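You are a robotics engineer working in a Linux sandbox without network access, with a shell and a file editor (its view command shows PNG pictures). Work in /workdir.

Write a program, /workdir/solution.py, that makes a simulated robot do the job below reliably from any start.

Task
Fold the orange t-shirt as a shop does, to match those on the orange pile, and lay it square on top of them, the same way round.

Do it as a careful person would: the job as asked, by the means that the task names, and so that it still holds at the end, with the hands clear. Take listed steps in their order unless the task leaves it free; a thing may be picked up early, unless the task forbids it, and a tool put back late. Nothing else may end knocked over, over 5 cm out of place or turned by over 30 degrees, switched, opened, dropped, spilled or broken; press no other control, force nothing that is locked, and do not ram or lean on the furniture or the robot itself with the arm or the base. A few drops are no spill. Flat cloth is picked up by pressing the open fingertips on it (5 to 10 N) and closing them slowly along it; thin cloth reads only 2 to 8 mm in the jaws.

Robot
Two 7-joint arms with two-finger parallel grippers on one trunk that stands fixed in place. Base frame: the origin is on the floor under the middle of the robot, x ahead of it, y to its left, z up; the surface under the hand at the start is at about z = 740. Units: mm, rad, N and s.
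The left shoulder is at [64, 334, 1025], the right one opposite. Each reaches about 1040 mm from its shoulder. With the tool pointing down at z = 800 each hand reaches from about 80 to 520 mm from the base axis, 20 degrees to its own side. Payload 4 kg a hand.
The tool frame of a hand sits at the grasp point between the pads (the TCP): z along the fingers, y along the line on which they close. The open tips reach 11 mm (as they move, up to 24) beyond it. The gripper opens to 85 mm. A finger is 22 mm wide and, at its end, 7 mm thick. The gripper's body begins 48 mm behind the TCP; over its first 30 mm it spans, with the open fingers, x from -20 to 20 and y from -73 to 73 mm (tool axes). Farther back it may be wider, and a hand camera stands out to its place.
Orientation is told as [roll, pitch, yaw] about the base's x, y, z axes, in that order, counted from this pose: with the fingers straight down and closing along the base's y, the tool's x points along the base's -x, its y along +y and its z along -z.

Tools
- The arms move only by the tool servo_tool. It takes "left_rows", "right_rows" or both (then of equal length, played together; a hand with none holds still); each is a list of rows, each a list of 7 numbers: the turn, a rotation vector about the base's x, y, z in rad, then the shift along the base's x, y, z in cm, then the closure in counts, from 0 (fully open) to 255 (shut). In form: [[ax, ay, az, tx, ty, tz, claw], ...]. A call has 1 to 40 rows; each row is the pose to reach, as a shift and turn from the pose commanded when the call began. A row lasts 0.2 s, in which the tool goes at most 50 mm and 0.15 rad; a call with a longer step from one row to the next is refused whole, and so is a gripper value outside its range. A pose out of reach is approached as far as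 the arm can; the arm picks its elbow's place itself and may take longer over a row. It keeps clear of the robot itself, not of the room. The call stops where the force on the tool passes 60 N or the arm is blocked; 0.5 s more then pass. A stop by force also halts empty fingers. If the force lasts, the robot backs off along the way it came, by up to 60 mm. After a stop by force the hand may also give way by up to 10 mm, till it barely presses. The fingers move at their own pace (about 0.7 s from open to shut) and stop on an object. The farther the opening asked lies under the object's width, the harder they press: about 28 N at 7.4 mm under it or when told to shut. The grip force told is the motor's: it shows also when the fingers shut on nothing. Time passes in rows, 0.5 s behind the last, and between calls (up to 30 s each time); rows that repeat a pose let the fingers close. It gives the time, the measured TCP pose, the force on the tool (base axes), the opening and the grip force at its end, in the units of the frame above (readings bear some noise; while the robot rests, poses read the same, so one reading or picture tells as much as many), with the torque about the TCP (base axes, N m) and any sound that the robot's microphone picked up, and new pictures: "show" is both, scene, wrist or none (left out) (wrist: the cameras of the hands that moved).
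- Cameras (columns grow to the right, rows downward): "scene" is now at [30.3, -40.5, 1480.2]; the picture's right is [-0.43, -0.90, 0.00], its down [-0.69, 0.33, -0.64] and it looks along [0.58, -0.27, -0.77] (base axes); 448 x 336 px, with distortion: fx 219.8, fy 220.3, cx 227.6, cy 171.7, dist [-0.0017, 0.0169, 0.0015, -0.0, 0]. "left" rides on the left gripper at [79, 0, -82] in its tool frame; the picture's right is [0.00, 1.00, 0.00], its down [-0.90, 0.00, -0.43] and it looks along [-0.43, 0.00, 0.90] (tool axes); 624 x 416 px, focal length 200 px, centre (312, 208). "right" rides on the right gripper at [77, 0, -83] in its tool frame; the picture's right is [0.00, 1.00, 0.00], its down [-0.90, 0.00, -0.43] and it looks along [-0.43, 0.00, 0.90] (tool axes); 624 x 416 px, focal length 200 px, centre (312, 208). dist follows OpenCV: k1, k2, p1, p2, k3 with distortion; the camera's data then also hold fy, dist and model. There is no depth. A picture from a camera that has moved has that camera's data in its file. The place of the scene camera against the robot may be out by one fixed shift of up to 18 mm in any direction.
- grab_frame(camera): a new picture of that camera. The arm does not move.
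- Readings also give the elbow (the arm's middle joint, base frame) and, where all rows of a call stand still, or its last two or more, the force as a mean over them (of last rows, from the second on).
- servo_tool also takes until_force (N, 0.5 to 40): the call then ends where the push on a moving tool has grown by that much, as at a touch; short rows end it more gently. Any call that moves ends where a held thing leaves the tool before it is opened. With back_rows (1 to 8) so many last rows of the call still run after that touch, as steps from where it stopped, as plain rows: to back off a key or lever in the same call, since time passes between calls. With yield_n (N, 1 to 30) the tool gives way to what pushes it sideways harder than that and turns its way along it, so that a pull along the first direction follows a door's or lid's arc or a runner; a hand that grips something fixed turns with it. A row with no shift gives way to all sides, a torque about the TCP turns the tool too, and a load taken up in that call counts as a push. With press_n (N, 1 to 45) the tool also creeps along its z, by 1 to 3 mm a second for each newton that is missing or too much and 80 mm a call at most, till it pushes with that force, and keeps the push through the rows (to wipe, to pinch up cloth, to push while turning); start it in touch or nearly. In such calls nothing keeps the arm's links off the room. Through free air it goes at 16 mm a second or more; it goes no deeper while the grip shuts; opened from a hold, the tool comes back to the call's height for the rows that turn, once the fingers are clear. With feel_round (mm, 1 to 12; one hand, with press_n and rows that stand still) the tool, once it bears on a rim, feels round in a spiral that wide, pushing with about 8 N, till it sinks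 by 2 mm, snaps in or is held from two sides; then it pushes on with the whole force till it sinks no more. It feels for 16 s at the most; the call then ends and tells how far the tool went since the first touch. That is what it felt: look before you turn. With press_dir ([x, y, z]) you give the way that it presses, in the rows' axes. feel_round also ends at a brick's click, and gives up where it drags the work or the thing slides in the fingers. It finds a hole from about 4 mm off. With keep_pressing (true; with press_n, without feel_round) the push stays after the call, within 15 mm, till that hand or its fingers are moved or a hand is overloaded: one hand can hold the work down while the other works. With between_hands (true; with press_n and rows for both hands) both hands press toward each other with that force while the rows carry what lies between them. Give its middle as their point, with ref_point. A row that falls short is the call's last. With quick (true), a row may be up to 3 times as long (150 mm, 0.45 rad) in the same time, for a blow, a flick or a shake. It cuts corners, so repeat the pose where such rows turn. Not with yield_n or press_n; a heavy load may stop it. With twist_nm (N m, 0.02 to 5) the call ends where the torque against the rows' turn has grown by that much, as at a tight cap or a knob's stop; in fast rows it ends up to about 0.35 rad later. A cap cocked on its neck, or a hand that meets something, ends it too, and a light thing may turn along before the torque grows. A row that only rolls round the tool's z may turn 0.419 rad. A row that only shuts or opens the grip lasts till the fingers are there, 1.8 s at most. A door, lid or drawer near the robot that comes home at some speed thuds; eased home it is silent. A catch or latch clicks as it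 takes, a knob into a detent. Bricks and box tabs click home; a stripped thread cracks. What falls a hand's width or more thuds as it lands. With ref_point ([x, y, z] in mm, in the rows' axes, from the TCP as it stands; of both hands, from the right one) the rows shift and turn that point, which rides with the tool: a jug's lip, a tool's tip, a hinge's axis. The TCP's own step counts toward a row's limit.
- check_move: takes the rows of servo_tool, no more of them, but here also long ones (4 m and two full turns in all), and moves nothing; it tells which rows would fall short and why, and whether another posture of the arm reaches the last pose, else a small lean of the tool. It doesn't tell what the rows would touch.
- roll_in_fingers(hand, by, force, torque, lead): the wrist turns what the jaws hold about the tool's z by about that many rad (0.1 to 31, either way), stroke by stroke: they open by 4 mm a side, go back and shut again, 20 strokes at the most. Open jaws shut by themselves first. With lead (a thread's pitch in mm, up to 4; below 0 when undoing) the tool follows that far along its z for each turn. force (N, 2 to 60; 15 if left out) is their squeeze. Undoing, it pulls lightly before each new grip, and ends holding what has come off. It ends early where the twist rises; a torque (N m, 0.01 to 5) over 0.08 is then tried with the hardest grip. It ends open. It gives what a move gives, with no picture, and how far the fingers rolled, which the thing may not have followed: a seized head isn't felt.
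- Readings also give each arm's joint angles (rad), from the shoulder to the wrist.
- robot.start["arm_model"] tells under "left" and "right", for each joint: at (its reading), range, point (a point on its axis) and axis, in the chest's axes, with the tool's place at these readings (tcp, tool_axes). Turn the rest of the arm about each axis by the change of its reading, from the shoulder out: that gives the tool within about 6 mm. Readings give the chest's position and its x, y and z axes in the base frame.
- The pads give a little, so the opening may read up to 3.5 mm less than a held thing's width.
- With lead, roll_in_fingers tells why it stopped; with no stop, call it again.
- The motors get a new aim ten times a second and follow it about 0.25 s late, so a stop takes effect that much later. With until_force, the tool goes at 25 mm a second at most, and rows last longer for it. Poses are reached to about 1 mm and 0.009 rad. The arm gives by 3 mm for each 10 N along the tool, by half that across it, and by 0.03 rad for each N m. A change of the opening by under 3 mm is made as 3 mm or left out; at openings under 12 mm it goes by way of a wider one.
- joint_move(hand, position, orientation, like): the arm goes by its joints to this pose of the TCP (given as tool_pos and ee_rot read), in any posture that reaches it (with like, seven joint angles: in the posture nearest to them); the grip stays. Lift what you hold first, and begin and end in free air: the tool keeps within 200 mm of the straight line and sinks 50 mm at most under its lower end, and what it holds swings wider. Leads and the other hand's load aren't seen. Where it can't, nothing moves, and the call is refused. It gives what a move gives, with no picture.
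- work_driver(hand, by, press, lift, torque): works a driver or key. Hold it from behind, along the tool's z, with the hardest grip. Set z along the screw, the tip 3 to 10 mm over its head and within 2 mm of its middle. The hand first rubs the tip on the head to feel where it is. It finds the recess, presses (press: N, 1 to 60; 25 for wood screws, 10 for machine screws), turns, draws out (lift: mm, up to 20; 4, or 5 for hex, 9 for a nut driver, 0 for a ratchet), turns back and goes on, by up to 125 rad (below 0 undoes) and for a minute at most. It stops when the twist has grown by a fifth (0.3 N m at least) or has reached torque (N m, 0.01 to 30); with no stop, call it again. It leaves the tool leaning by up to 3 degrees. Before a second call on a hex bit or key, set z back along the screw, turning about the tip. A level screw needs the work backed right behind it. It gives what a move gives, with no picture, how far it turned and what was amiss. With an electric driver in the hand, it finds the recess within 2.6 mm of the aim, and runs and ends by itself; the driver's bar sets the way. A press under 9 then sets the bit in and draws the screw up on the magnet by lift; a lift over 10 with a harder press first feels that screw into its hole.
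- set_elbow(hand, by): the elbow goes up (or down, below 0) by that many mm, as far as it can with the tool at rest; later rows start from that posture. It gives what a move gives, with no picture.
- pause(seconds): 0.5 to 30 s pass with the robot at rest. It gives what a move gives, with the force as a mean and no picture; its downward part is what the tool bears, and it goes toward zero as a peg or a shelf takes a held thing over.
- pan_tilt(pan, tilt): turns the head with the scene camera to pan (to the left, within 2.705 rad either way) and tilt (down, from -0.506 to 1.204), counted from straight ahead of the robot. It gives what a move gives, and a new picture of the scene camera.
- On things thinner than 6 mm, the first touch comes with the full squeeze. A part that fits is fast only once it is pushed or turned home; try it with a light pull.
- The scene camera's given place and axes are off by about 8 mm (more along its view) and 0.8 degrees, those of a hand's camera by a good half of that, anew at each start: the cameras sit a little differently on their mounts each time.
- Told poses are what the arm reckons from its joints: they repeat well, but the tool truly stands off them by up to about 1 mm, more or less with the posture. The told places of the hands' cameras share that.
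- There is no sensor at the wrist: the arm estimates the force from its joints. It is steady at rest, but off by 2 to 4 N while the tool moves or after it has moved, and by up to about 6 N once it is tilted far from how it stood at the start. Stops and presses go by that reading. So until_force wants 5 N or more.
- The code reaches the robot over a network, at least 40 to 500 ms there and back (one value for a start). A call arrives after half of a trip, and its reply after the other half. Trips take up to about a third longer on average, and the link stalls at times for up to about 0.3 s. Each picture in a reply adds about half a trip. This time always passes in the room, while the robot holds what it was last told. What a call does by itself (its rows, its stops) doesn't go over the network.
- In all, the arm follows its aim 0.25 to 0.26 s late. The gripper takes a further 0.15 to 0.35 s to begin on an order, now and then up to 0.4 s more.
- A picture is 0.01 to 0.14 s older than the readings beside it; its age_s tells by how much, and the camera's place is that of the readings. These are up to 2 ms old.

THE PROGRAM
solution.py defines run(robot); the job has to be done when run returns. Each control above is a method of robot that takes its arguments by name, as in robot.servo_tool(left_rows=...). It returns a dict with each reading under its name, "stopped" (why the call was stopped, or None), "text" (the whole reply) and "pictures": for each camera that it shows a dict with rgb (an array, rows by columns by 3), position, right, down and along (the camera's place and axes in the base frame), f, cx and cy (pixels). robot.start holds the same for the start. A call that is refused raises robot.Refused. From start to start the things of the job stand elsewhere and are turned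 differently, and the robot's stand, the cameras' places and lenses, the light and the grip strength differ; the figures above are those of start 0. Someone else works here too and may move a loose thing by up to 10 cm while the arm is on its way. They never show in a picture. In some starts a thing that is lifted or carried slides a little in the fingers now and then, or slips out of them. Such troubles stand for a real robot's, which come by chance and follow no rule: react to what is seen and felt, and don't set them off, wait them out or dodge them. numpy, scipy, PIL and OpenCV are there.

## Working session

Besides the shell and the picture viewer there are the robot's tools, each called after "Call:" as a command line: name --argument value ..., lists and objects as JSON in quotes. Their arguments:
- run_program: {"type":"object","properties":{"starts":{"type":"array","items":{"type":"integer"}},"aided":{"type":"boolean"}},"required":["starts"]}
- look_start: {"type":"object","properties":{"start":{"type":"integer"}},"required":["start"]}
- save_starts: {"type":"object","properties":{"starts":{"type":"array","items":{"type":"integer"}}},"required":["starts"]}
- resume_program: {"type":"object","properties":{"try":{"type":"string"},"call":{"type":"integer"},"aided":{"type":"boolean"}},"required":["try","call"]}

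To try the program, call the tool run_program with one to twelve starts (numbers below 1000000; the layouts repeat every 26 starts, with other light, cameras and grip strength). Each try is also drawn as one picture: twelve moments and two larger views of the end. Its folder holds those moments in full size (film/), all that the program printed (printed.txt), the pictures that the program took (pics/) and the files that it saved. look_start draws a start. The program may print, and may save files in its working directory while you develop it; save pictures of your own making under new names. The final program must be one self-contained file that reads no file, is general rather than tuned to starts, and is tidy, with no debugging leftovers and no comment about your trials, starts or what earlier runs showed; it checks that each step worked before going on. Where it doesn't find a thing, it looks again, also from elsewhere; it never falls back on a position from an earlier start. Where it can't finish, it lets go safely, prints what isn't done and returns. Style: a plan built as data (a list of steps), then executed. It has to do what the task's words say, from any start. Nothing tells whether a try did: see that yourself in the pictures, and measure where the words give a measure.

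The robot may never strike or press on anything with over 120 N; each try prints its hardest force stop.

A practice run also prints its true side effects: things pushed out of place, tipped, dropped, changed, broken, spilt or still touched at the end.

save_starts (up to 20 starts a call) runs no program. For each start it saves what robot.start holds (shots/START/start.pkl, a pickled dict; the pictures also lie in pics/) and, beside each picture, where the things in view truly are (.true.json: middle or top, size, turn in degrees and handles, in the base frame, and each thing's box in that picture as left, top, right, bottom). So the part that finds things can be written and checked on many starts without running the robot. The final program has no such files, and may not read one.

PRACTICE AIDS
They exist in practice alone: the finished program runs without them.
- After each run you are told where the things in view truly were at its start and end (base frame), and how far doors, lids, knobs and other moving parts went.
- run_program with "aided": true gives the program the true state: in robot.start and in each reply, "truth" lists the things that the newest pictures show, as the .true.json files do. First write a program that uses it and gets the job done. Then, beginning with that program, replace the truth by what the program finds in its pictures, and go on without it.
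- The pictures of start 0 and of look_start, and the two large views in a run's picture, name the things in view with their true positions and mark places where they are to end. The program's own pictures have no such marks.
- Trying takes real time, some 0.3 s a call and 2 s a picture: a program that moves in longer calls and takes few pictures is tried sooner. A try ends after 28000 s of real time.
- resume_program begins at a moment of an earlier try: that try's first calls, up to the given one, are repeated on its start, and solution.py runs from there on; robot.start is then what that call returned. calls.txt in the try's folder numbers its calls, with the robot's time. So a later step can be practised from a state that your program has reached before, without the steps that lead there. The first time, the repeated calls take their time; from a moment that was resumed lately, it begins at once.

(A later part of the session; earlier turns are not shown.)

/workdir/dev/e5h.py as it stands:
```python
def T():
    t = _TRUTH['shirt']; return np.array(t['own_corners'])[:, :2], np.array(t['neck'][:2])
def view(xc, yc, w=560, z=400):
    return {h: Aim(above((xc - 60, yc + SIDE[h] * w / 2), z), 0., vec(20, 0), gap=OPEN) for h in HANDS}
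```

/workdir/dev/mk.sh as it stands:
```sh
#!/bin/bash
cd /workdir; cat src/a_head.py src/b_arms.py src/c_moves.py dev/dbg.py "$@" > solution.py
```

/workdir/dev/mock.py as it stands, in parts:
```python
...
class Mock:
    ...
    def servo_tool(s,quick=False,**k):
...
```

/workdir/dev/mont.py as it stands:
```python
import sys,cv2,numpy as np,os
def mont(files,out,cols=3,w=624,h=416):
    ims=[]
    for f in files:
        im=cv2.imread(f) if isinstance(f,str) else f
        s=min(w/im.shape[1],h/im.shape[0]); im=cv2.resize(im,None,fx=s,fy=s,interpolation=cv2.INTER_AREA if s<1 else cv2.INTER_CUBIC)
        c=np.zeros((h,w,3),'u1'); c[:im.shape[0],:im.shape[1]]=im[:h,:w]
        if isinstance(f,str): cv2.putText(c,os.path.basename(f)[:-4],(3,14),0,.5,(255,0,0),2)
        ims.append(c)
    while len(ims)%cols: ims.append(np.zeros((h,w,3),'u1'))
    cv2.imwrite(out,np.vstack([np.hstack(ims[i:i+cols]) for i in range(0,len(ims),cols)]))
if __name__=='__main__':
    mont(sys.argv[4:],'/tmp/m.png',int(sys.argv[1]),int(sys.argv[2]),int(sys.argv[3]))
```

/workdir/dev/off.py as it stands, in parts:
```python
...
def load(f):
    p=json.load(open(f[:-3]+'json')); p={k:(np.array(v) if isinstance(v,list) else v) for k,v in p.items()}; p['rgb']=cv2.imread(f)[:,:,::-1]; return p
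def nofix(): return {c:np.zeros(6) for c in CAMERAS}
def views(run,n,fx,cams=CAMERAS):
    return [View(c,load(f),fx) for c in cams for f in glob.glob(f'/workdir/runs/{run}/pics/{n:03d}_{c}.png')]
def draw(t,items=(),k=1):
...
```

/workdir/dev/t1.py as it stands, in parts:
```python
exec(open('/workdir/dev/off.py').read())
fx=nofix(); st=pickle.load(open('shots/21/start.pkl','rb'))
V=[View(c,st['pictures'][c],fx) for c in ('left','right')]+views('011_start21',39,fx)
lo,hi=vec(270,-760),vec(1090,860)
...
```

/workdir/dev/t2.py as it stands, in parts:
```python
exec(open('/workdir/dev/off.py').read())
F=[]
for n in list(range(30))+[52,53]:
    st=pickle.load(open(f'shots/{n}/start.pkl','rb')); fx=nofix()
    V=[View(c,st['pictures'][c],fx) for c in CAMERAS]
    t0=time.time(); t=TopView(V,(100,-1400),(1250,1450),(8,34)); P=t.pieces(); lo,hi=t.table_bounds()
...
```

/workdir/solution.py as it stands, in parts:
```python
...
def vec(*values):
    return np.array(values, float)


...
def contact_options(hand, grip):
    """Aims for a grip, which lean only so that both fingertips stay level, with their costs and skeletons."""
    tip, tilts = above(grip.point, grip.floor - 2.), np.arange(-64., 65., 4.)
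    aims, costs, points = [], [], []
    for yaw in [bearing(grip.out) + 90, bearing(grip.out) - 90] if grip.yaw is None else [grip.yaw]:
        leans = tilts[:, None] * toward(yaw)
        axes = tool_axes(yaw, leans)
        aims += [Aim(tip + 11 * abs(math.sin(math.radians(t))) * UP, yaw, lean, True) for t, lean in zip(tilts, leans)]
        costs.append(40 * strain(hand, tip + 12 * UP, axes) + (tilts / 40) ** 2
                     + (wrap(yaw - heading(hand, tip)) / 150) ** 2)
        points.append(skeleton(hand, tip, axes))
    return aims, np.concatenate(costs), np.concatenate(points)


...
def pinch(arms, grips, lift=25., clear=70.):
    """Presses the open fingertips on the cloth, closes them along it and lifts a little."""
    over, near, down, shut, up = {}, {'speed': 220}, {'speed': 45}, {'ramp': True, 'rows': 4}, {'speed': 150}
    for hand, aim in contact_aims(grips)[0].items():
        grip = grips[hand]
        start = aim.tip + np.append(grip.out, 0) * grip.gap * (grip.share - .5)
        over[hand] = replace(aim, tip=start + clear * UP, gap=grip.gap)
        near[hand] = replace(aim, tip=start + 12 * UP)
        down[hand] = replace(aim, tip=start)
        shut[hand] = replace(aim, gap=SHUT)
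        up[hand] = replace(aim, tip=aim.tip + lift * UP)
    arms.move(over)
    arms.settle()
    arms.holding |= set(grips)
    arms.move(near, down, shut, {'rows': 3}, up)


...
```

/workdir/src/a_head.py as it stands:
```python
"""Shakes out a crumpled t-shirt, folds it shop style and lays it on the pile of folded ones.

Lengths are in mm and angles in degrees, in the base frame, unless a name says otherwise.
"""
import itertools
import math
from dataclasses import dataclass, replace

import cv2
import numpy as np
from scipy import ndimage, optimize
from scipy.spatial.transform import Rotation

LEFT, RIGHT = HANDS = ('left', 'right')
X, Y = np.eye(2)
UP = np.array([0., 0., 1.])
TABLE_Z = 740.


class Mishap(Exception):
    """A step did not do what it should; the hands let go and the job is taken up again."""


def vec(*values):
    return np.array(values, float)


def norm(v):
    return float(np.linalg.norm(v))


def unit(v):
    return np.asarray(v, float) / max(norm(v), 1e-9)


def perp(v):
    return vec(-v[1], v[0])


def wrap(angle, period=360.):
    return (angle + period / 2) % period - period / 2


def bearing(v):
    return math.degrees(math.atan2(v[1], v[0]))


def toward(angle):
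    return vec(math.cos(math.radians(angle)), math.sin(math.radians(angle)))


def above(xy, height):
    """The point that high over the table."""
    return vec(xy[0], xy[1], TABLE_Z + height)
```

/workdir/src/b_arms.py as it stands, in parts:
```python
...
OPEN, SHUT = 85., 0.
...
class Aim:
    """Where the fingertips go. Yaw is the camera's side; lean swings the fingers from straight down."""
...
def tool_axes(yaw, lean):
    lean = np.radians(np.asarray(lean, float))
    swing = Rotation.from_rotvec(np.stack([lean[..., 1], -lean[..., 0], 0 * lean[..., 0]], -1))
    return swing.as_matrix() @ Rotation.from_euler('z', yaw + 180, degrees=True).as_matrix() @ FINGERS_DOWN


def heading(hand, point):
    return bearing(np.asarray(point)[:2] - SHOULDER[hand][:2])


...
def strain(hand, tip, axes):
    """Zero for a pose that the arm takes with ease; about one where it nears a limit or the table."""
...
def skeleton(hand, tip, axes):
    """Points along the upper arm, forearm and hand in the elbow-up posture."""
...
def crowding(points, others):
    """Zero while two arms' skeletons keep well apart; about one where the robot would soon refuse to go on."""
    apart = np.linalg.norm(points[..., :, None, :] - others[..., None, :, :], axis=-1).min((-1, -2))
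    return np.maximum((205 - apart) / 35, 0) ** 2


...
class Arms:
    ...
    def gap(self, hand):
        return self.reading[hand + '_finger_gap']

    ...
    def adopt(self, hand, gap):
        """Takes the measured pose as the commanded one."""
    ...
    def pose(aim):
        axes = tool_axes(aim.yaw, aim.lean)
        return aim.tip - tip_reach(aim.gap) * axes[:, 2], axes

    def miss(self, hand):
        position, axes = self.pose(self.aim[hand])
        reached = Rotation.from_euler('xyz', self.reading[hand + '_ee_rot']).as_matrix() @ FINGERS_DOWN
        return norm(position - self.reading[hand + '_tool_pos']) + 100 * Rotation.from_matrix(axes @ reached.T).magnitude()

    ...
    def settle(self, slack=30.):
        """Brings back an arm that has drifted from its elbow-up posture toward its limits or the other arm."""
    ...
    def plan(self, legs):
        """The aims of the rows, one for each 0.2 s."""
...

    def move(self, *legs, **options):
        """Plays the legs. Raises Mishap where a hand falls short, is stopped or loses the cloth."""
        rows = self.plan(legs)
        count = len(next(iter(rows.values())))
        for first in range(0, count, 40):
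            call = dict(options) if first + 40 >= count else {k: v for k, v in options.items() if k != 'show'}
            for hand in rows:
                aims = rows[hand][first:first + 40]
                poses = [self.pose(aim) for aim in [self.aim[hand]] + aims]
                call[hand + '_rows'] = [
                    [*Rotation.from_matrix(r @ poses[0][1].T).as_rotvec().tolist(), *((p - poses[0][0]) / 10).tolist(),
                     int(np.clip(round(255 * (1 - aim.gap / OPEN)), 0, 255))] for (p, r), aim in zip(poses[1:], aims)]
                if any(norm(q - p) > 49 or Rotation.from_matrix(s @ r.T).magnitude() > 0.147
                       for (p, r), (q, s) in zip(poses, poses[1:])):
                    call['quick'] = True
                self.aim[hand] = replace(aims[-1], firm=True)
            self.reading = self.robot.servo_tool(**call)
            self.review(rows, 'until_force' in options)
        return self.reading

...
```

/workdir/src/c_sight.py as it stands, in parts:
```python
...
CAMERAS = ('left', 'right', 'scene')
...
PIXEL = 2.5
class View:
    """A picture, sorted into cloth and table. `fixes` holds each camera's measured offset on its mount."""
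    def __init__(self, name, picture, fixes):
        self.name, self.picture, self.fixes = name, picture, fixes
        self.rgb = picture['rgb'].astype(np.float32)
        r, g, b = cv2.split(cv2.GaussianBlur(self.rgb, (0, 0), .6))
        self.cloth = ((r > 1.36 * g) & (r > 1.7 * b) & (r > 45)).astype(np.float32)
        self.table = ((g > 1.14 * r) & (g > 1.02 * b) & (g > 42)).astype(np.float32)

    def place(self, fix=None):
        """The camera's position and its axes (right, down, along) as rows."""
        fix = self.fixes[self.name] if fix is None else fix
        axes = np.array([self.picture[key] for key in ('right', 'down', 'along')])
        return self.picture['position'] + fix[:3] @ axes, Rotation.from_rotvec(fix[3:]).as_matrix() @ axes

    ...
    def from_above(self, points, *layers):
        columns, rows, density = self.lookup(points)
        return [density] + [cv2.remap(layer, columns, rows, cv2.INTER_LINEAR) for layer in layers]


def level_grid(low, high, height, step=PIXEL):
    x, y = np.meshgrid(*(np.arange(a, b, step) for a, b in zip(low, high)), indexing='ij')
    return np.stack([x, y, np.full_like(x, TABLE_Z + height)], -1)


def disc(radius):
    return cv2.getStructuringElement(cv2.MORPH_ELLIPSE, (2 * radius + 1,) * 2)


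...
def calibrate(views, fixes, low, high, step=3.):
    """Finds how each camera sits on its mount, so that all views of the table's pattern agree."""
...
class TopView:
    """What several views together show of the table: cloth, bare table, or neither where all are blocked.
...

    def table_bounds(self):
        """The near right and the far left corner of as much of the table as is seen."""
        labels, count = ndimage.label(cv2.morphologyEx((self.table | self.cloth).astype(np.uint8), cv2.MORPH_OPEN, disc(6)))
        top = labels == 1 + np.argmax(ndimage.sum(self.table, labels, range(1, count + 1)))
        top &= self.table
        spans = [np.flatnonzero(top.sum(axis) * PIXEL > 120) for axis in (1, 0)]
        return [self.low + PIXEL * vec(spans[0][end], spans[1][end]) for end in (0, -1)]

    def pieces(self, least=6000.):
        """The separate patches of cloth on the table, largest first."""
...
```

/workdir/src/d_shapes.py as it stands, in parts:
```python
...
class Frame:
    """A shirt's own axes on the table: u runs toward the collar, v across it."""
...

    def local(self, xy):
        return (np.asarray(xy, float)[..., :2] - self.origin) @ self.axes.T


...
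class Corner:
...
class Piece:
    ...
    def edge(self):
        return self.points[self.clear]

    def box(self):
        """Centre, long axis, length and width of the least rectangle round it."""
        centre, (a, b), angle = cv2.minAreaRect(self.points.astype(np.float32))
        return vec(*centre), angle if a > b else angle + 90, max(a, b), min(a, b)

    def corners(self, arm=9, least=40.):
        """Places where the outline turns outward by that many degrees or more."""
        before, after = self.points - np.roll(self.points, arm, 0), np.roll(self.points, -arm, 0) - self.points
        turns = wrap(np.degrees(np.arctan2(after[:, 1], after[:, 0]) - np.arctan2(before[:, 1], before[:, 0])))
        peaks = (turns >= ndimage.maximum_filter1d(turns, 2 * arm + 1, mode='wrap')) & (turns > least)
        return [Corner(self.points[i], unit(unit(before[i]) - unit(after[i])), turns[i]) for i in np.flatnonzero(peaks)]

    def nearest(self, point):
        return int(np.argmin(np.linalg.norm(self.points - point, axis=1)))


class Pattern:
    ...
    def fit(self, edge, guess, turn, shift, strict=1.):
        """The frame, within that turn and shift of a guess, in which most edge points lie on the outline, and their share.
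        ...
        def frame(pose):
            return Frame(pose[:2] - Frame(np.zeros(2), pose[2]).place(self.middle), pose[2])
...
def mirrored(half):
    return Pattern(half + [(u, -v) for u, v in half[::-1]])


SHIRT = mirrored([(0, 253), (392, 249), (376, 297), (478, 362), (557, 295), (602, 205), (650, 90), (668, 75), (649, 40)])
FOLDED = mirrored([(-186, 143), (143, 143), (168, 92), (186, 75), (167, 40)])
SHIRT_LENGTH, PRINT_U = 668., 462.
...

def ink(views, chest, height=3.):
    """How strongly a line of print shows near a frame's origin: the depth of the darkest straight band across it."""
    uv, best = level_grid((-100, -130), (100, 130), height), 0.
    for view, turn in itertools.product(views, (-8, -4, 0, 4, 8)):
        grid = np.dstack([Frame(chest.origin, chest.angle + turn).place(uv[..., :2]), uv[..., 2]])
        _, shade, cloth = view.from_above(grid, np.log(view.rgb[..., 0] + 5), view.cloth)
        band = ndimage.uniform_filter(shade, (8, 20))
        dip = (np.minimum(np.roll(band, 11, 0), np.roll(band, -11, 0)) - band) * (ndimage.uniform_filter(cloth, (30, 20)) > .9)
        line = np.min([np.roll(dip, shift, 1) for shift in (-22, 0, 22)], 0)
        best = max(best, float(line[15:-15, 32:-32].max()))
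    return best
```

View /tmp/m.png

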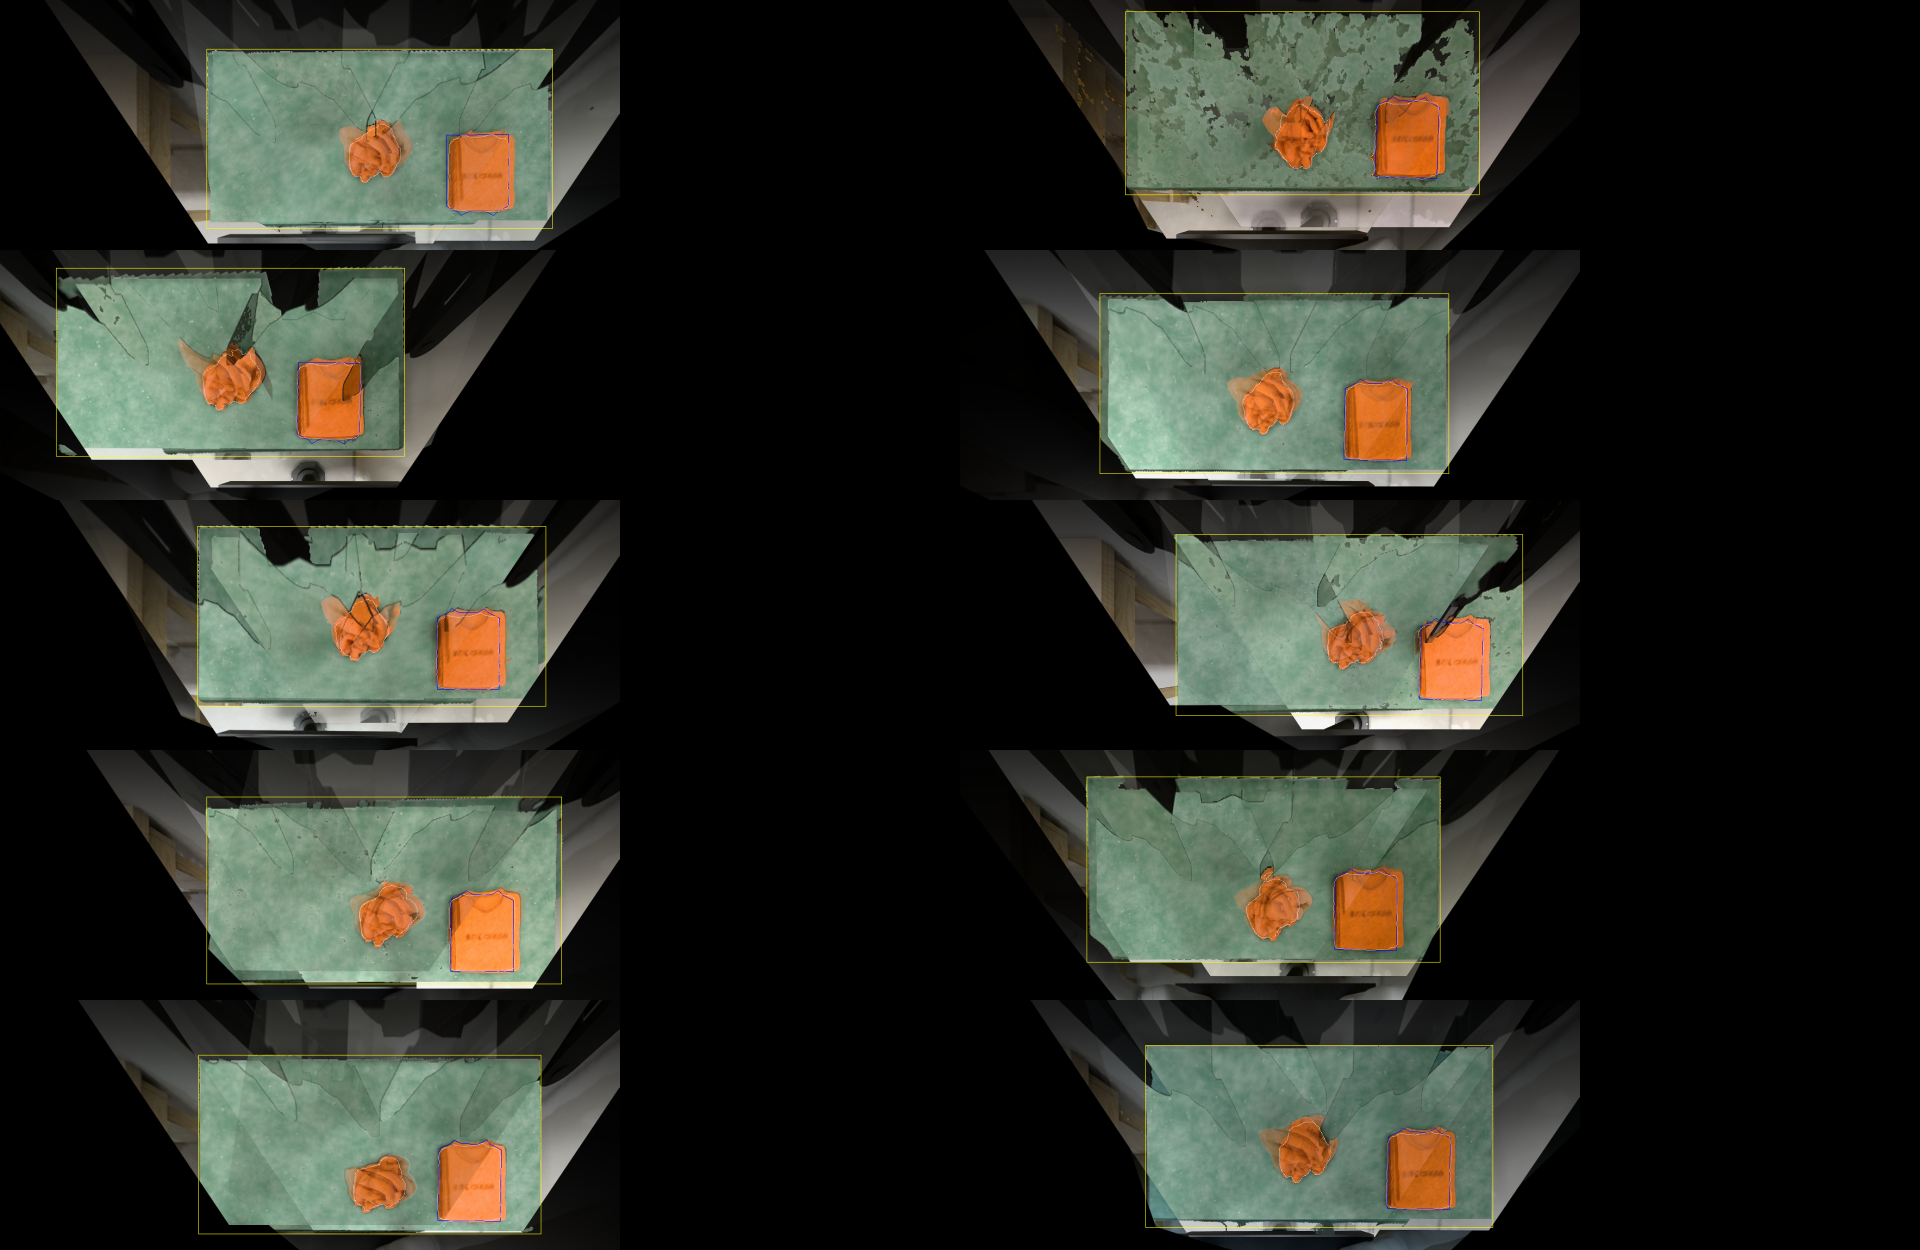

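```bash
cd /workdir; cat > /tmp/t.py <<'E'
exec(open('/workdir/dev/off.py').read())
R=[]
for n in list(range(30))+[52,53]:
    st=pickle.load(open(f'shots/{n}/start.pkl','rb'))
    for c in CAMERAS:
        rgb=cv2.GaussianBlur(st['pictures'][c]['rgb'].astype(np.float32),(0,0),.6)+2; r,g,b=cv2.split(rgb)
        q=np.log(g/r); w=np.log(g/b); lit=g>42
        tm=np.median(q[lit&(q>.07)]); T=lit&(q>tm-.15)&(q>.04); T=cv2.morphologyEx(T.astype('u1'),cv2.MORPH_OPEN,disc(3))>0
        C=cv2.erode(((q<-.35)&(r>1.7*b)&(r>45)).astype('u1'),disc(2))>0
        N=(g>110)&~cv2.dilate((T|C).astype('u1'),disc(3)).astype(bool)
        R.append([n,CAMERAS.index(c),tm,*np.percentile(q[T],[2,98]),*np.percentile(w[T],[2,50]),np.median(q[N]),np.percentile(q[N],95),np.median(w[N]),*np.percentile(q[C],[50,99]),np.percentile(g[T],2)])
R=np.array(R); np.set_printoptions(precision=2,suppress=True,linewidth=150)
print('n c tq t2 t98 tw2 tw50 nq nq95 nw cq cq99 g2'); print(R.min(0)); print(np.median(R,0)); print(R.max(0)); print(R[np.argsort(R[:,2])[:6]]); print(R[np.argsort(R[:,2])[-4:]])
fx=nofix(); st=pickle.load(open('shots/21/start.pkl','rb'))
V=[View(c,st['pictures'][c],fx) for c in ('left','right')]+views('011_start21',39,fx)
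lo,hi=vec(270,-760),vec(1090,860)
for k in range(2): calibrate(V,fx,lo,hi)
F=[]
for vs in (V[1:2],V[3:4],V[4:],V):
  for hs in ((8,34),(30,39),(39,)):
    t=TopView(vs,(280,-620),(760,-240),hs); p=t.pieces()[0]; fr,sc=FOLDED.fit(p.edge,Frame(p.centre,0),20,30); back=FOLDED.fit(p.edge,Frame(p.centre,180),20,30)[1]
    uv=fr.local(p.edge); print(len(vs),vs[0].name,hs,fr.origin.round(1),round(fr.angle,1),round(sc,2),round(back,2),uv.min(0).round(),uv.max(0).round())
    F.append(cv2.resize(draw(t,[('poly',fr.place(FOLDED.polygon),(255,0,0)),('dots',p.edge,(255,255,255))]),None,fx=2,fy=2))
mont(F,'/tmp/m.png',6,310,390)
E
python /tmp/t.py
```

```text
n c tq t2 t98 tw2 tw50 nq nq95 nw cq cq99 g2
[ 0.    0.    0.08  0.04  0.11 -0.15 -0.04 -0.08 -0.06 -0.03 -0.78 -0.7  44.69]
[ 15.5    1.     0.2    0.13   0.3    0.14   0.17  -0.02  -0.     0.05  -0.67  -0.55 103.97]
[ 53.     2.     0.29   0.22   0.56   0.25   0.3    0.08   0.09   0.24  -0.52  -0.39 145.33]
[[ 14.     0.     0.08   0.04   0.11   0.25   0.28  -0.01   0.04   0.24  -0.72  -0.57 125.56]
 [ 22.     2.     0.1    0.06   0.44  -0.15   0.     0.08   0.09  -0.01  -0.61  -0.57  47.66]
 [  4.     1.     0.13   0.07   0.21   0.16   0.2   -0.08  -0.04   0.11  -0.68  -0.51 112.54]
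 [  3.     1.     0.14   0.07   0.23   0.12   0.15  -0.08  -0.06   0.01  -0.75  -0.66 103.84]
 [ 16.     1.     0.14   0.08   0.22   0.24   0.28  -0.07  -0.05   0.16  -0.72  -0.52 106.5 ]
 [ 14.     1.     0.15   0.09   0.24   0.17   0.21  -0.05  -0.03   0.1   -0.67  -0.5   92.27]]
[[ 10.     2.     0.27   0.14   0.41  -0.09   0.14   0.04   0.05  -0.    -0.66  -0.61  44.69]
 [ 25.     2.     0.28   0.18   0.42   0.11   0.16   0.02   0.04   0.    -0.67  -0.62  73.46]
 [ 22.     0.     0.28   0.22   0.38   0.03   0.06   0.06   0.07  -0.03  -0.6   -0.43 104.88]
 [ 22.     1.     0.29   0.22   0.39   0.04   0.08   0.07   0.09  -0.01  -0.58  -0.49 114.81]]
1 right (8, 34) [ 515.1 -412.4] -0.8 0.82 0.77 [-189. -148.] [174. 145.]
1 right (30, 39) [ 515.7 -406.3] -0.9 0.77 0.74 [-189. -147.] [168. 146.]
1 right (39,) [ 515.3 -405.2] -1.2 0.73 0.7 [-189. -149.] [169. 148.]
1 right (8, 34) [ 518.5 -412.4] -0.0 0.81 0.73 [-186. -146.] [178. 146.]
1 right (30, 39) [ 514.8 -408.5] -0.2 0.74 0.72 [-182. -146.] [181. 147.]
1 right (39,) [ 514.8 -407.8] -0.0 0.74 0.73 [-182. -146.] [181. 146.]
1 scene (8, 34) [ 510.9 -412.6] -0.2 0.81 0.78 [-189. -147.] [177. 146.]
1 scene (30, 39) [ 503.4 -407.2] -0.4 0.76 0.71 [-190. -150.] [180. 150.]
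1 scene (39,) [ 501.  -405.3] -0.2 0.68 0.61 [-190. -151.] [183. 151.]
5 left (8, 34) [ 515.  -411.6] -0.5 0.81 0.77 [-189. -148.] [179. 148.]
5 left (30, 39) [ 514.1 -405.7] -0.7 0.74 0.72 [-188. -150.] [178. 149.]
5 left (39,) [ 514.5 -405.3] -1.0 0.7 0.67 [-188. -151.] [178. 151.]
```

View /tmp/m.png

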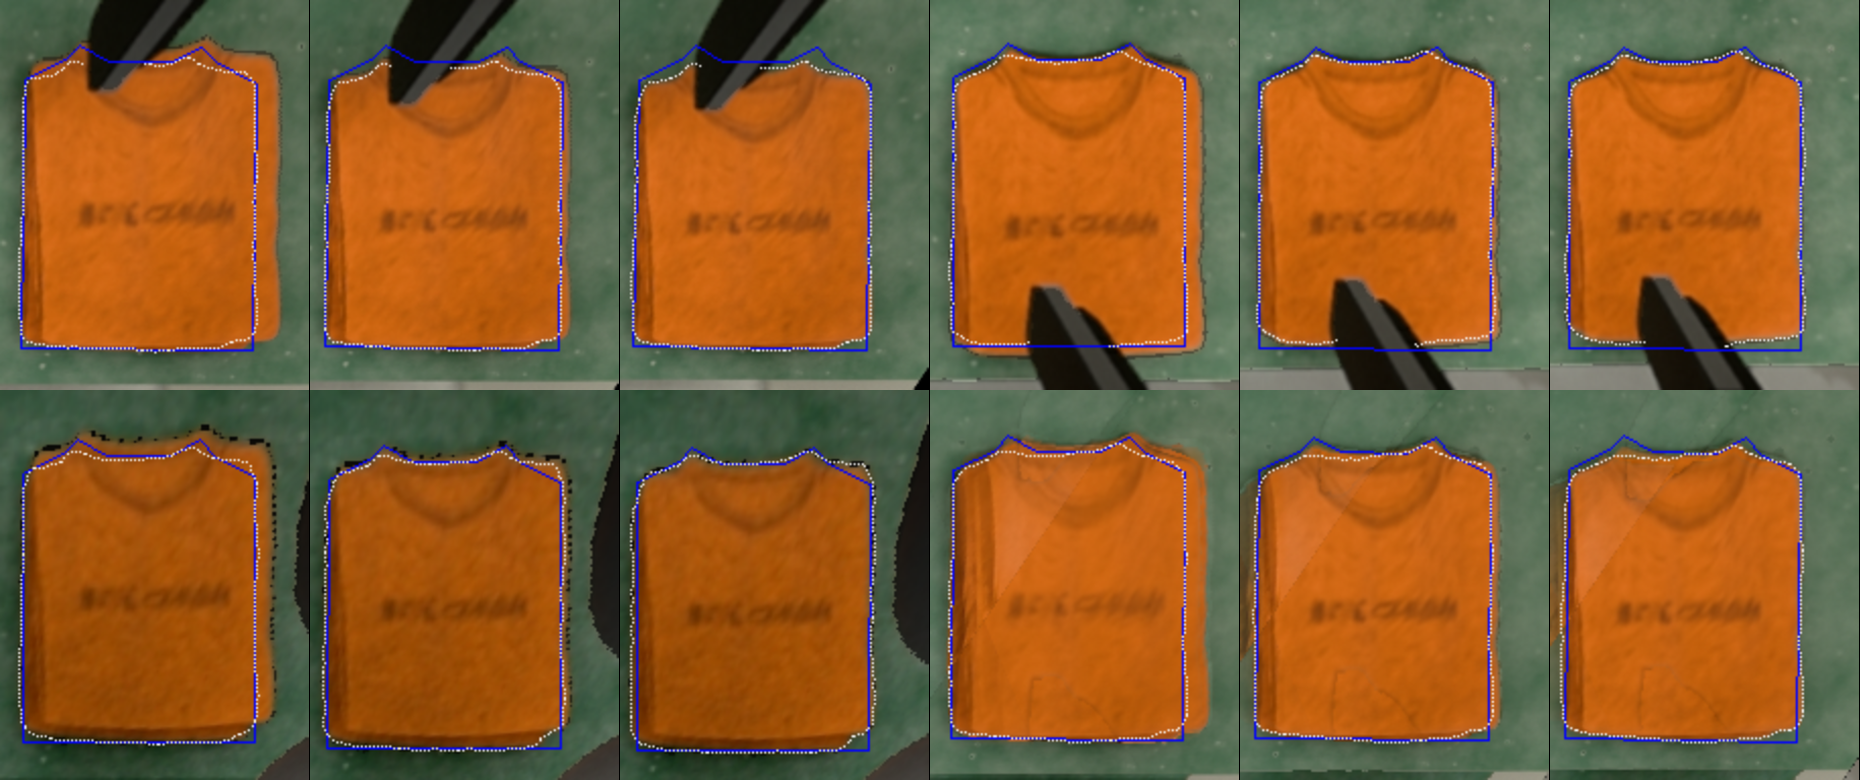

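```bash
cd /workdir; python - <<'E'
s=open('src/a_head.py').read()
s=s.replace("import math\nfrom dataclasses import dataclass, replace\n","import math\nimport re\nfrom dataclasses import dataclass, replace\nfrom typing import Callable\n").replace("import ndimage, optimize","import ndimage, optimize, stats")
open('src/a_head.py','w').write(s)

s=open('src/b_arms.py').read()
a=s.index('    def move(self')
s=s[:a]+'''    def move(self, *legs, slack=22., **options):
        """Plays the legs. Raises Mishap where a hand ends short of its place, is stopped or loses the cloth."""
        rows, setbacks = self.plan(legs), 0
        goals = {hand: aims[-1] for hand, aims in rows.items()}
        while True:
            count = len(next(iter(rows.values())))
            done = self.play({hand: aims[:40] for hand, aims in rows.items()},
                             {name: value for name, value in options.items() if name != 'show' or count <= 40})
            if done == count or self.reading['stopped'] or setbacks > 4:
                break
            rows = {hand: aims[done:] for hand, aims in rows.items()}
            if done < min(count, 40):
                setbacks += 1
                self.settle()
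                rows = self.plan([{'ramp': True, 'speed': 250, **{hand: aims[::-3][::-1] for hand, aims in rows.items()}}])
        if 'until_force' not in options:
            for hand, goal in goals.items():
                if norm(self.tip(hand) - goal.tip) > slack or abs(self.gap(hand) - goal.gap) > 25:
                    raise Mishap(self.reading['stopped'] or f'the {hand} hand fell short of its place')
        return self.reading

    def play(self, rows, options):
        """Makes one servo call and returns how many of its rows were played."""
        call = dict(options)
        for hand, aims in rows.items():
            poses = [self.pose(aim) for aim in [self.aim[hand]] + aims]
            call[hand + '_rows'] = [
                [*Rotation.from_matrix(r @ poses[0][1].T).as_rotvec().tolist(), *((p - poses[0][0]) / 10).tolist(),
                 int(np.clip(round(255 * (1 - aim.gap / OPEN)), 0, 255))] for (p, r), aim in zip(poses[1:], aims)]
            if any(norm(q - p) > 49 or Rotation.from_matrix(s @ r.T).magnitude() > 0.147
                   for (p, r), (q, s) in zip(poses, poses[1:])):
                call['quick'] = True
        self.reading = self.robot.servo_tool(**call)
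        cut = [int(row) for row in re.findall(r'out of reach[^\\n]*?row (\\d+)', self.reading['text'])]
        done = min(cut + [len(aims) for aims in rows.values()])
        for hand, aims in rows.items():
            self.aim[hand] = replace(aims[done - 1], firm=True)
            if self.reading['stopped']:
                self.adopt(hand, SHUT if hand in self.holding else self.gap(hand))
            elif cut or self.miss(hand) > 14:
                self.adopt(hand, self.aim[hand].gap)
        lost = [hand for hand in self.holding if self.aim[hand].gap == SHUT and self.gap(hand) < 1.]
        if lost:
            self.holding -= set(lost)
            raise Mishap(f'the {lost[0]} hand has no cloth in it')
        return done
'''
open('src/b_arms.py','w').write(s)

s=open('src/c_sight.py').read()
s=s.replace("((g > 1.14 * r) & (g > 1.02 * b) & (g > 42))","((g * g > 1.19 * r * b) & (g > 1.02 * r) & (g > 36))")
s=s.replace('''    def table_bounds(self):''','''    def seen(self, points):
        """Whether each place was in sight of a camera."""
        return ndimage.map_coordinates(self.cloth | self.table, ((points - self.low) / PIXEL).T, order=0)

    def table_bounds(self):''')
open('src/c_sight.py','w').write('\n\n'+s.lstrip('\n'))

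s=open('src/d_shapes.py').read()
a=s.index('    def box(self):'); b=s.index('    def corners(self')
s=s[:a]+s[b:]
s=s.replace('''    def nearest(self, point):
        return int(np.argmin(np.linalg.norm(self.points - point, axis=1)))
''','''    def distance(self, points):
        return np.linalg.norm(self.points - np.asarray(points)[..., None, :], axis=-1).min(-1)

    def corner_at(self, point, arm=9):
        """The outline's nearest place to a point, with the way out of the cloth there."""
        i = int(np.argmin(np.linalg.norm(self.points - point, axis=1)))
        return Corner(self.points[i], unit(np.take(self.normals, range(i - arm, i + arm + 1), 0, mode='wrap').sum(0)), 0.)

    def farthest(self, way):
        return self.corner_at(self.points[np.argmax(self.points @ way)])

    def border(self, frame, axis, sign, span):
        """Where the straight edge that faces along a frame's axis lies, at both ends of a span along that edge."""
        uv, facing = frame.local(self.points), sign * self.normals @ frame.axes[axis]
        along = uv[:, 1 - axis]
        pick = self.clear & (facing > .8) & (along > span[0]) & (along < span[1])
        if pick.sum() < 10 or np.ptp(along[pick]) < .35 * (span[1] - span[0]):
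            raise Mishap('an edge of the shirt is not where it should be')
        slope, offset = stats.theilslopes(uv[pick, axis], along[pick], method='joint')[:2]
        return offset + slope * vec(*span)
''')
s=s.replace("FOLDED = mirrored([(-186, 143), (143, 143), (168, 92), (186, 75), (167, 40)])","FOLDED = mirrored([(-186, 105), (-177, 143), (148, 143), (168, 92), (180, 72), (166, 40)])")
s=s.replace('''    def local(self, xy):''','''    def moved(self, uv, turn=0.):
        return Frame(self.place(uv), self.angle + turn)

    def local(self, xy):''')
a=s.index('def ink(')
s=s[:a]+'''def patches(views, frame, low, high, height):
    """Each view's shading (log of red) and cloth mask over a rectangle of a frame."""
    uv = level_grid(low, high, height)
    grid = np.dstack([frame.place(uv[..., :2]), uv[..., 2]])
    return [view.from_above(grid, np.log(view.rgb[..., 0] + 5), view.cloth)[1:] for view in views]


def ink(views, chest, height=3.):
    """How strongly a line of print shows near a frame's origin: the depth of the darkest straight band across it."""
    best = 0.
    for turn in (-8, -4, 0, 4, 8):
        for shade, cloth in patches(views, chest.moved((0, 0), turn), (-100, -130), (100, 130), height):
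            band = ndimage.uniform_filter(shade, (8, 20))
            dip = np.minimum(np.roll(band, 11, 0), np.roll(band, -11, 0)) - band
            dip *= ndimage.uniform_filter(cloth, (30, 20)) > .9
            best = max(best, float(np.min([np.roll(dip, shift, 1) for shift in (-22, 0, 22)], 0)[15:-15, 32:-32].max()))
    return best


def neckline(views, frame, height):
    """How strongly the dark arc of a collar shows at the forward end of a folded shirt."""
    depths = []
    for shade, cloth in patches(views, frame, (50, -45), (150, 45), height):
        if cloth.mean() > .97:
            profile = ndimage.gaussian_filter1d(shade.mean(1), 1.5)
            depths.append((ndimage.grey_closing(profile, 19) - profile).max())
    return float(np.mean(depths)) if depths else 0.


def fullness(top, piece, frame, side):
    """The share of one half of the shirt's outline, from hem to collar, that lies where the pattern has it."""
    path = np.array([(0, 60)] + HALF_SHIRT[:-2], float) * (1, side)
    spots = frame.place(np.vstack([np.linspace(a, b, int(norm(b - a) / 15), endpoint=False) for a, b in zip(path, path[1:])]))
    seen = top.seen(spots)
    return float(np.sum(seen & (piece.distance(spots) < 20)) / max(seen.sum(), .6 * len(spots)))
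'''
s=s.replace('''SHIRT = mirrored([(0, 253), (392, 249), (376, 297), (478, 362), (557, 295), (602, 205), (650, 90), (668, 75), (649, 40)])''','''HALF_SHIRT = [(0, 253), (392, 249), (376, 297), (478, 362), (557, 295), (602, 205), (650, 90), (668, 75), (649, 40)]
SHIRT = mirrored(HALF_SHIRT)''')
open('src/d_shapes.py','w').write(s)
E
cat > src/c_moves.py <<'E'


# ---------------------------------------------------------------- handling cloth

@dataclass
class Grip:
    """A pinch at `point`: one finger stands there while the other sweeps in from outside.

    `outs` lists the bearings from which it may come, each with what it counts against it."""
    point: np.ndarray
    outs: list
    gap: float
    floor: float = 0.


def contact_options(hand, grip):
    """Aims for a grip, which lean only so that both fingertips stay level, with their costs and skeletons."""
    tip, tilts = above(grip.point, grip.floor - 2.), np.arange(-64., 65., 4.)
    options, costs, points = [], [], []
    for (out, penalty), quarter in itertools.product(grip.outs, (90, -90)):
        yaw = out + quarter
        leans = tilts[:, None] * toward(yaw)
        axes = tool_axes(yaw, leans)
        options += [(Aim(tip + 11 * abs(math.sin(math.radians(tilt))) * UP, yaw, lean, True), toward(out))
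                    for tilt, lean in zip(tilts, leans)]
        costs.append(penalty + 40 * strain(hand, tip + 12 * UP, axes) + (tilts / 40) ** 2
                     + (wrap(yaw - heading(hand, tip)) / 150) ** 2)
        points.append(skeleton(hand, tip, axes))
    costs, points = np.concatenate(costs), np.concatenate(points)
    keep = np.argsort(costs)[:90]
    return [options[k] for k in keep], costs[keep], points[keep]


def contacts(grips):
    """The easiest aim and way out for one grip or two at once, and what they cost."""
    options = {hand: contact_options(hand, grip) for hand, grip in grips.items()}
    if len(options) == 1:
        (hand, (choices, costs, _)), = options.items()
        return {hand: choices[0]}, float(costs[0])
    (lefts, left_costs, left_points), (rights, right_costs, right_points) = options[LEFT], options[RIGHT]
    costs = left_costs[:, None] + right_costs + 20 * crowding(left_points[:, None], right_points[None])
    i, j = np.unravel_index(np.argmin(costs), costs.shape)
    return {LEFT: lefts[i], RIGHT: rights[j]}, float(costs.min())


def pinch(arms, grips, lift=25., clear=80.):
    """Presses the open fingertips on the cloth, closes them along it and lifts a little."""
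    high, over, near, down, shut, up = {}, {}, {'speed': 200}, {'speed': 45}, {'ramp': True, 'rows': 4}, {'speed': 150}
    for hand, (aim, out) in contacts(grips)[0].items():
        start = aim.tip + np.append(out, 0) * grips[hand].gap / 2
        high[hand] = replace(aim, tip=start + (clear + 110) * UP, firm=False, gap=grips[hand].gap)
        over[hand] = replace(aim, tip=start + clear * UP)
        near[hand] = replace(aim, tip=start + 12 * UP)
        down[hand] = replace(aim, tip=start)
        shut[hand] = replace(aim, gap=SHUT)
        up[hand] = replace(aim, tip=aim.tip + lift * UP)
    arms.move(high, over, slack=150.)
    arms.settle()
    if any(norm(arms.tip(hand) - aim.tip) > 10 for hand, aim in over.items()):
        arms.move(over)
    arms.holding |= set(grips)
    arms.move(near, down, shut, {'rows': 3}, up)


def arc(start, end, rise, heights, steps=8):
    """Aims along the half ellipse on which an edge goes over, between two heights."""
    angles = np.linspace(0, math.pi, steps + 1)[1:]
    return [Aim(above(start + share * (end - start), heights[0] + share * (heights[1] - heights[0]) + rise * math.sin(angle)))
            for angle, share in zip(angles, (1 - np.cos(angles)) / 2)]


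def release(arms, way):
    """The legs that open the fingers a little and draw them off the cloth's edge along `way`."""
    hands, arms.holding = arms.holding, set()

    def shifted(along, up):
        return {hand: replace(arms.aim[hand], tip=arms.tip(hand) + np.append(way * along, up), gap=None, firm=up < 50)
                for hand in hands}
    return [{'rows': 3, **{hand: Aim(gap=30.) for hand in hands}}, {'speed': 120, **shifted(35, 6)}, shifted(45, 100)]
E
cat > dev/t2.py <<'E'
exec(open('/workdir/dev/off.py').read())
F=[]
for n in list(range(30))+[52,53]:
    st=pickle.load(open(f'shots/{n}/start.pkl','rb')); fx=nofix()
    V=[View(c,st['pictures'][c],fx) for c in CAMERAS]
    t0=time.time(); t=TopView(V,(100,-1400),(1250,1450),(8,34)); P=t.pieces(); lo,hi=TopView(V,(100,-1400),(1250,1450),(0,)).table_bounds()
    R=[FOLDED.fit(p.edge,Frame(p.centre,0),60,40) for p in P]
    k=int(np.argmax([s for _,s in R])); fr,sc=R[k]
    print(n,lo,hi,[round(p.area/1000) for p in P],fr.origin.round(),round(wrap(fr.angle),1),[round(s,2) for _,s in R],'neck %.3f %.3f'%(neckline(V,fr,39),neckline(V,fr.moved((0,0),180),39)))
    if n in (3,4,14,15,16,22):
        for v in V:
            im=v.rgb[:,:,::-1].copy(); im[v.table>0]*=(1,.5,.5); im[v.cloth>0]*=(1,.3,1); F.append(im.astype('u1'))
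mont(F,'/tmp/m.png',6,320,240)
E
python dev/t2.py
```

```text
0 [  182.5 -1105. ] [1040.  505.] [92, 42] [ 466. -747.] -0.1 [0.46, 0.29] neck 0.000 0.038
1 [  205. -1000.] [1047.5  642.5] [96, 47] [ 466. -659.] -0.8 [0.69, 0.25] neck 0.000 0.001
2 [  267.5 -1125. ] [1107.5  507.5] [103, 45] [ 511. -772.] 0.1 [0.75, 0.27] neck 0.132 0.005
3 [ 362.5 -957.5] [1217.5  700. ] [99, 48] [ 619. -609.] -1.4 [0.69, 0.3] neck 0.000 0.038
4 [ 150.  -272.5] [ 990.  1377.5] [96, 48] [414.  81.] -0.7 [0.62, 0.31] neck 0.080 0.059
5 [  257.5 -1017.5] [1097.5  617.5] [92, 44] [ 523. -655.] 0.3 [0.55, 0.25] neck 0.000 0.034
6 [ 307.5 -422.5] [1247.5 1210. ] [97, 47] [566. -64.] -1.2 [0.68, 0.26] neck 0.000 0.054
7 [ 215. -815.] [1057.5  822.5] [99, 43] [ 466. -468.] -0.7 [0.82, 0.27] neck 0.131 0.011
8 [ 157.5 -452.5] [ 995.  1167.5] [96, 49] [ 418. -110.] 0.0 [0.72, 0.27] neck 0.262 0.084
9 [ 225.  -822.5] [1065.  825.] [95, 44] [ 468. -460.] 0.0 [0.6, 0.29] neck 0.114 0.046
10 [  200. -1015.] [1045.  620.] [99, 43] [ 466. -663.] -0.1 [0.77, 0.31] neck 0.130 0.086
11 [ 210. -390.] [1030. 1205.] [93, 42] [469. -58.] 1.0 [0.5, 0.3] neck 0.000 0.004
12 [  307.5 -1080. ] [1147.5  552.5] [94, 42] [ 565. -705.] -0.0 [0.62, 0.25] neck 0.000 0.026
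13 [ 265. -870.] [1105.   797.5] [95, 42] [ 515. -506.] 0.7 [0.56, 0.28] neck 0.164 0.011
14 [  165.  -1107.5] [1012.5  520. ] [86, 56] [ 407. -762.] -0.0 [0.81, 0.29] neck 0.071 0.000
15 [  265.  -1157.5] [1112.5  462.5] [97, 45] [ 518. -811.] -0.8 [0.81, 0.3] neck 0.000 0.001
16 [ 207.5 -812.5] [1052.5  802.5] [97, 42] [ 460. -456.] 3.1 [0.61, 0.32] neck 0.114 0.010
17 [ 270.  -357.5] [1132.5 1315. ] [97, 53] [516. -11.] -0.6 [0.7, 0.26] neck 0.117 0.013
18 [  175. -1155.] [1052.5  517.5] [102, 48] [ 416. -769.] -0.2 [0.76, 0.32] neck 0.056 0.001
19 [ 225.  -702.5] [1042.5  920. ] [93, 46] [ 472. -357.] -1.3 [0.55, 0.31] neck 0.183 0.022
20 [  177.5 -1240. ] [995. 350.] [91, 43] [ 421. -906.] -0.4 [0.6, 0.31] neck 0.244 0.000
21 [ 277.5 -775. ] [1147.5  877.5] [100, 45] [ 516. -418.] -0.2 [0.78, 0.3] neck 0.072 0.023
22 [  170. -1150.] [1020.   447.5] [94, 47] [ 419. -808.] -0.9 [0.61, 0.23] neck 0.122 0.019
23 [  210. -1080.] [1045.  550.] [99, 45] [ 463. -718.] -0.1 [0.78, 0.29] neck 0.126 0.008
24 [  177.5 -1052.5] [1012.5  550. ] [96, 42] [ 421. -711.] -0.7 [0.65, 0.28] neck 0.164 0.003
25 [  325.  -1127.5] [1170.   522.5] [97, 55] [ 566. -758.] -0.3 [0.73, 0.3] neck 0.355 0.018
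26 [  212.5 -1127.5] [1067.5  507.5] [102, 45] [ 461. -773.] -0.5 [0.71, 0.27] neck 0.000 0.007
27 [  162.5 -1012.5] [1050.  625.] [99, 46] [ 474. -663.] -0.9 [0.74, 0.29] neck 0.120 0.012
28 [  265. -1125.] [1097.5  505. ] [92, 47] [ 519. -750.] -0.1 [0.49, 0.34] neck 0.000 0.024
29 [ 355. -980.] [1227.5  662.5] [96, 53] [ 612. -613.] -1.2 [0.66, 0.28] neck 0.145 0.009
52 [  230.  -1117.5] [1065.   517.5] [100, 46] [ 470. -767.] -0.1 [0.76, 0.28] neck 0.098 0.004
53 [  225.  -1047.5] [1125.  635.] [98, 45] [ 466. -666.] -0.4 [0.71, 0.33] neck 0.093 0.004
```

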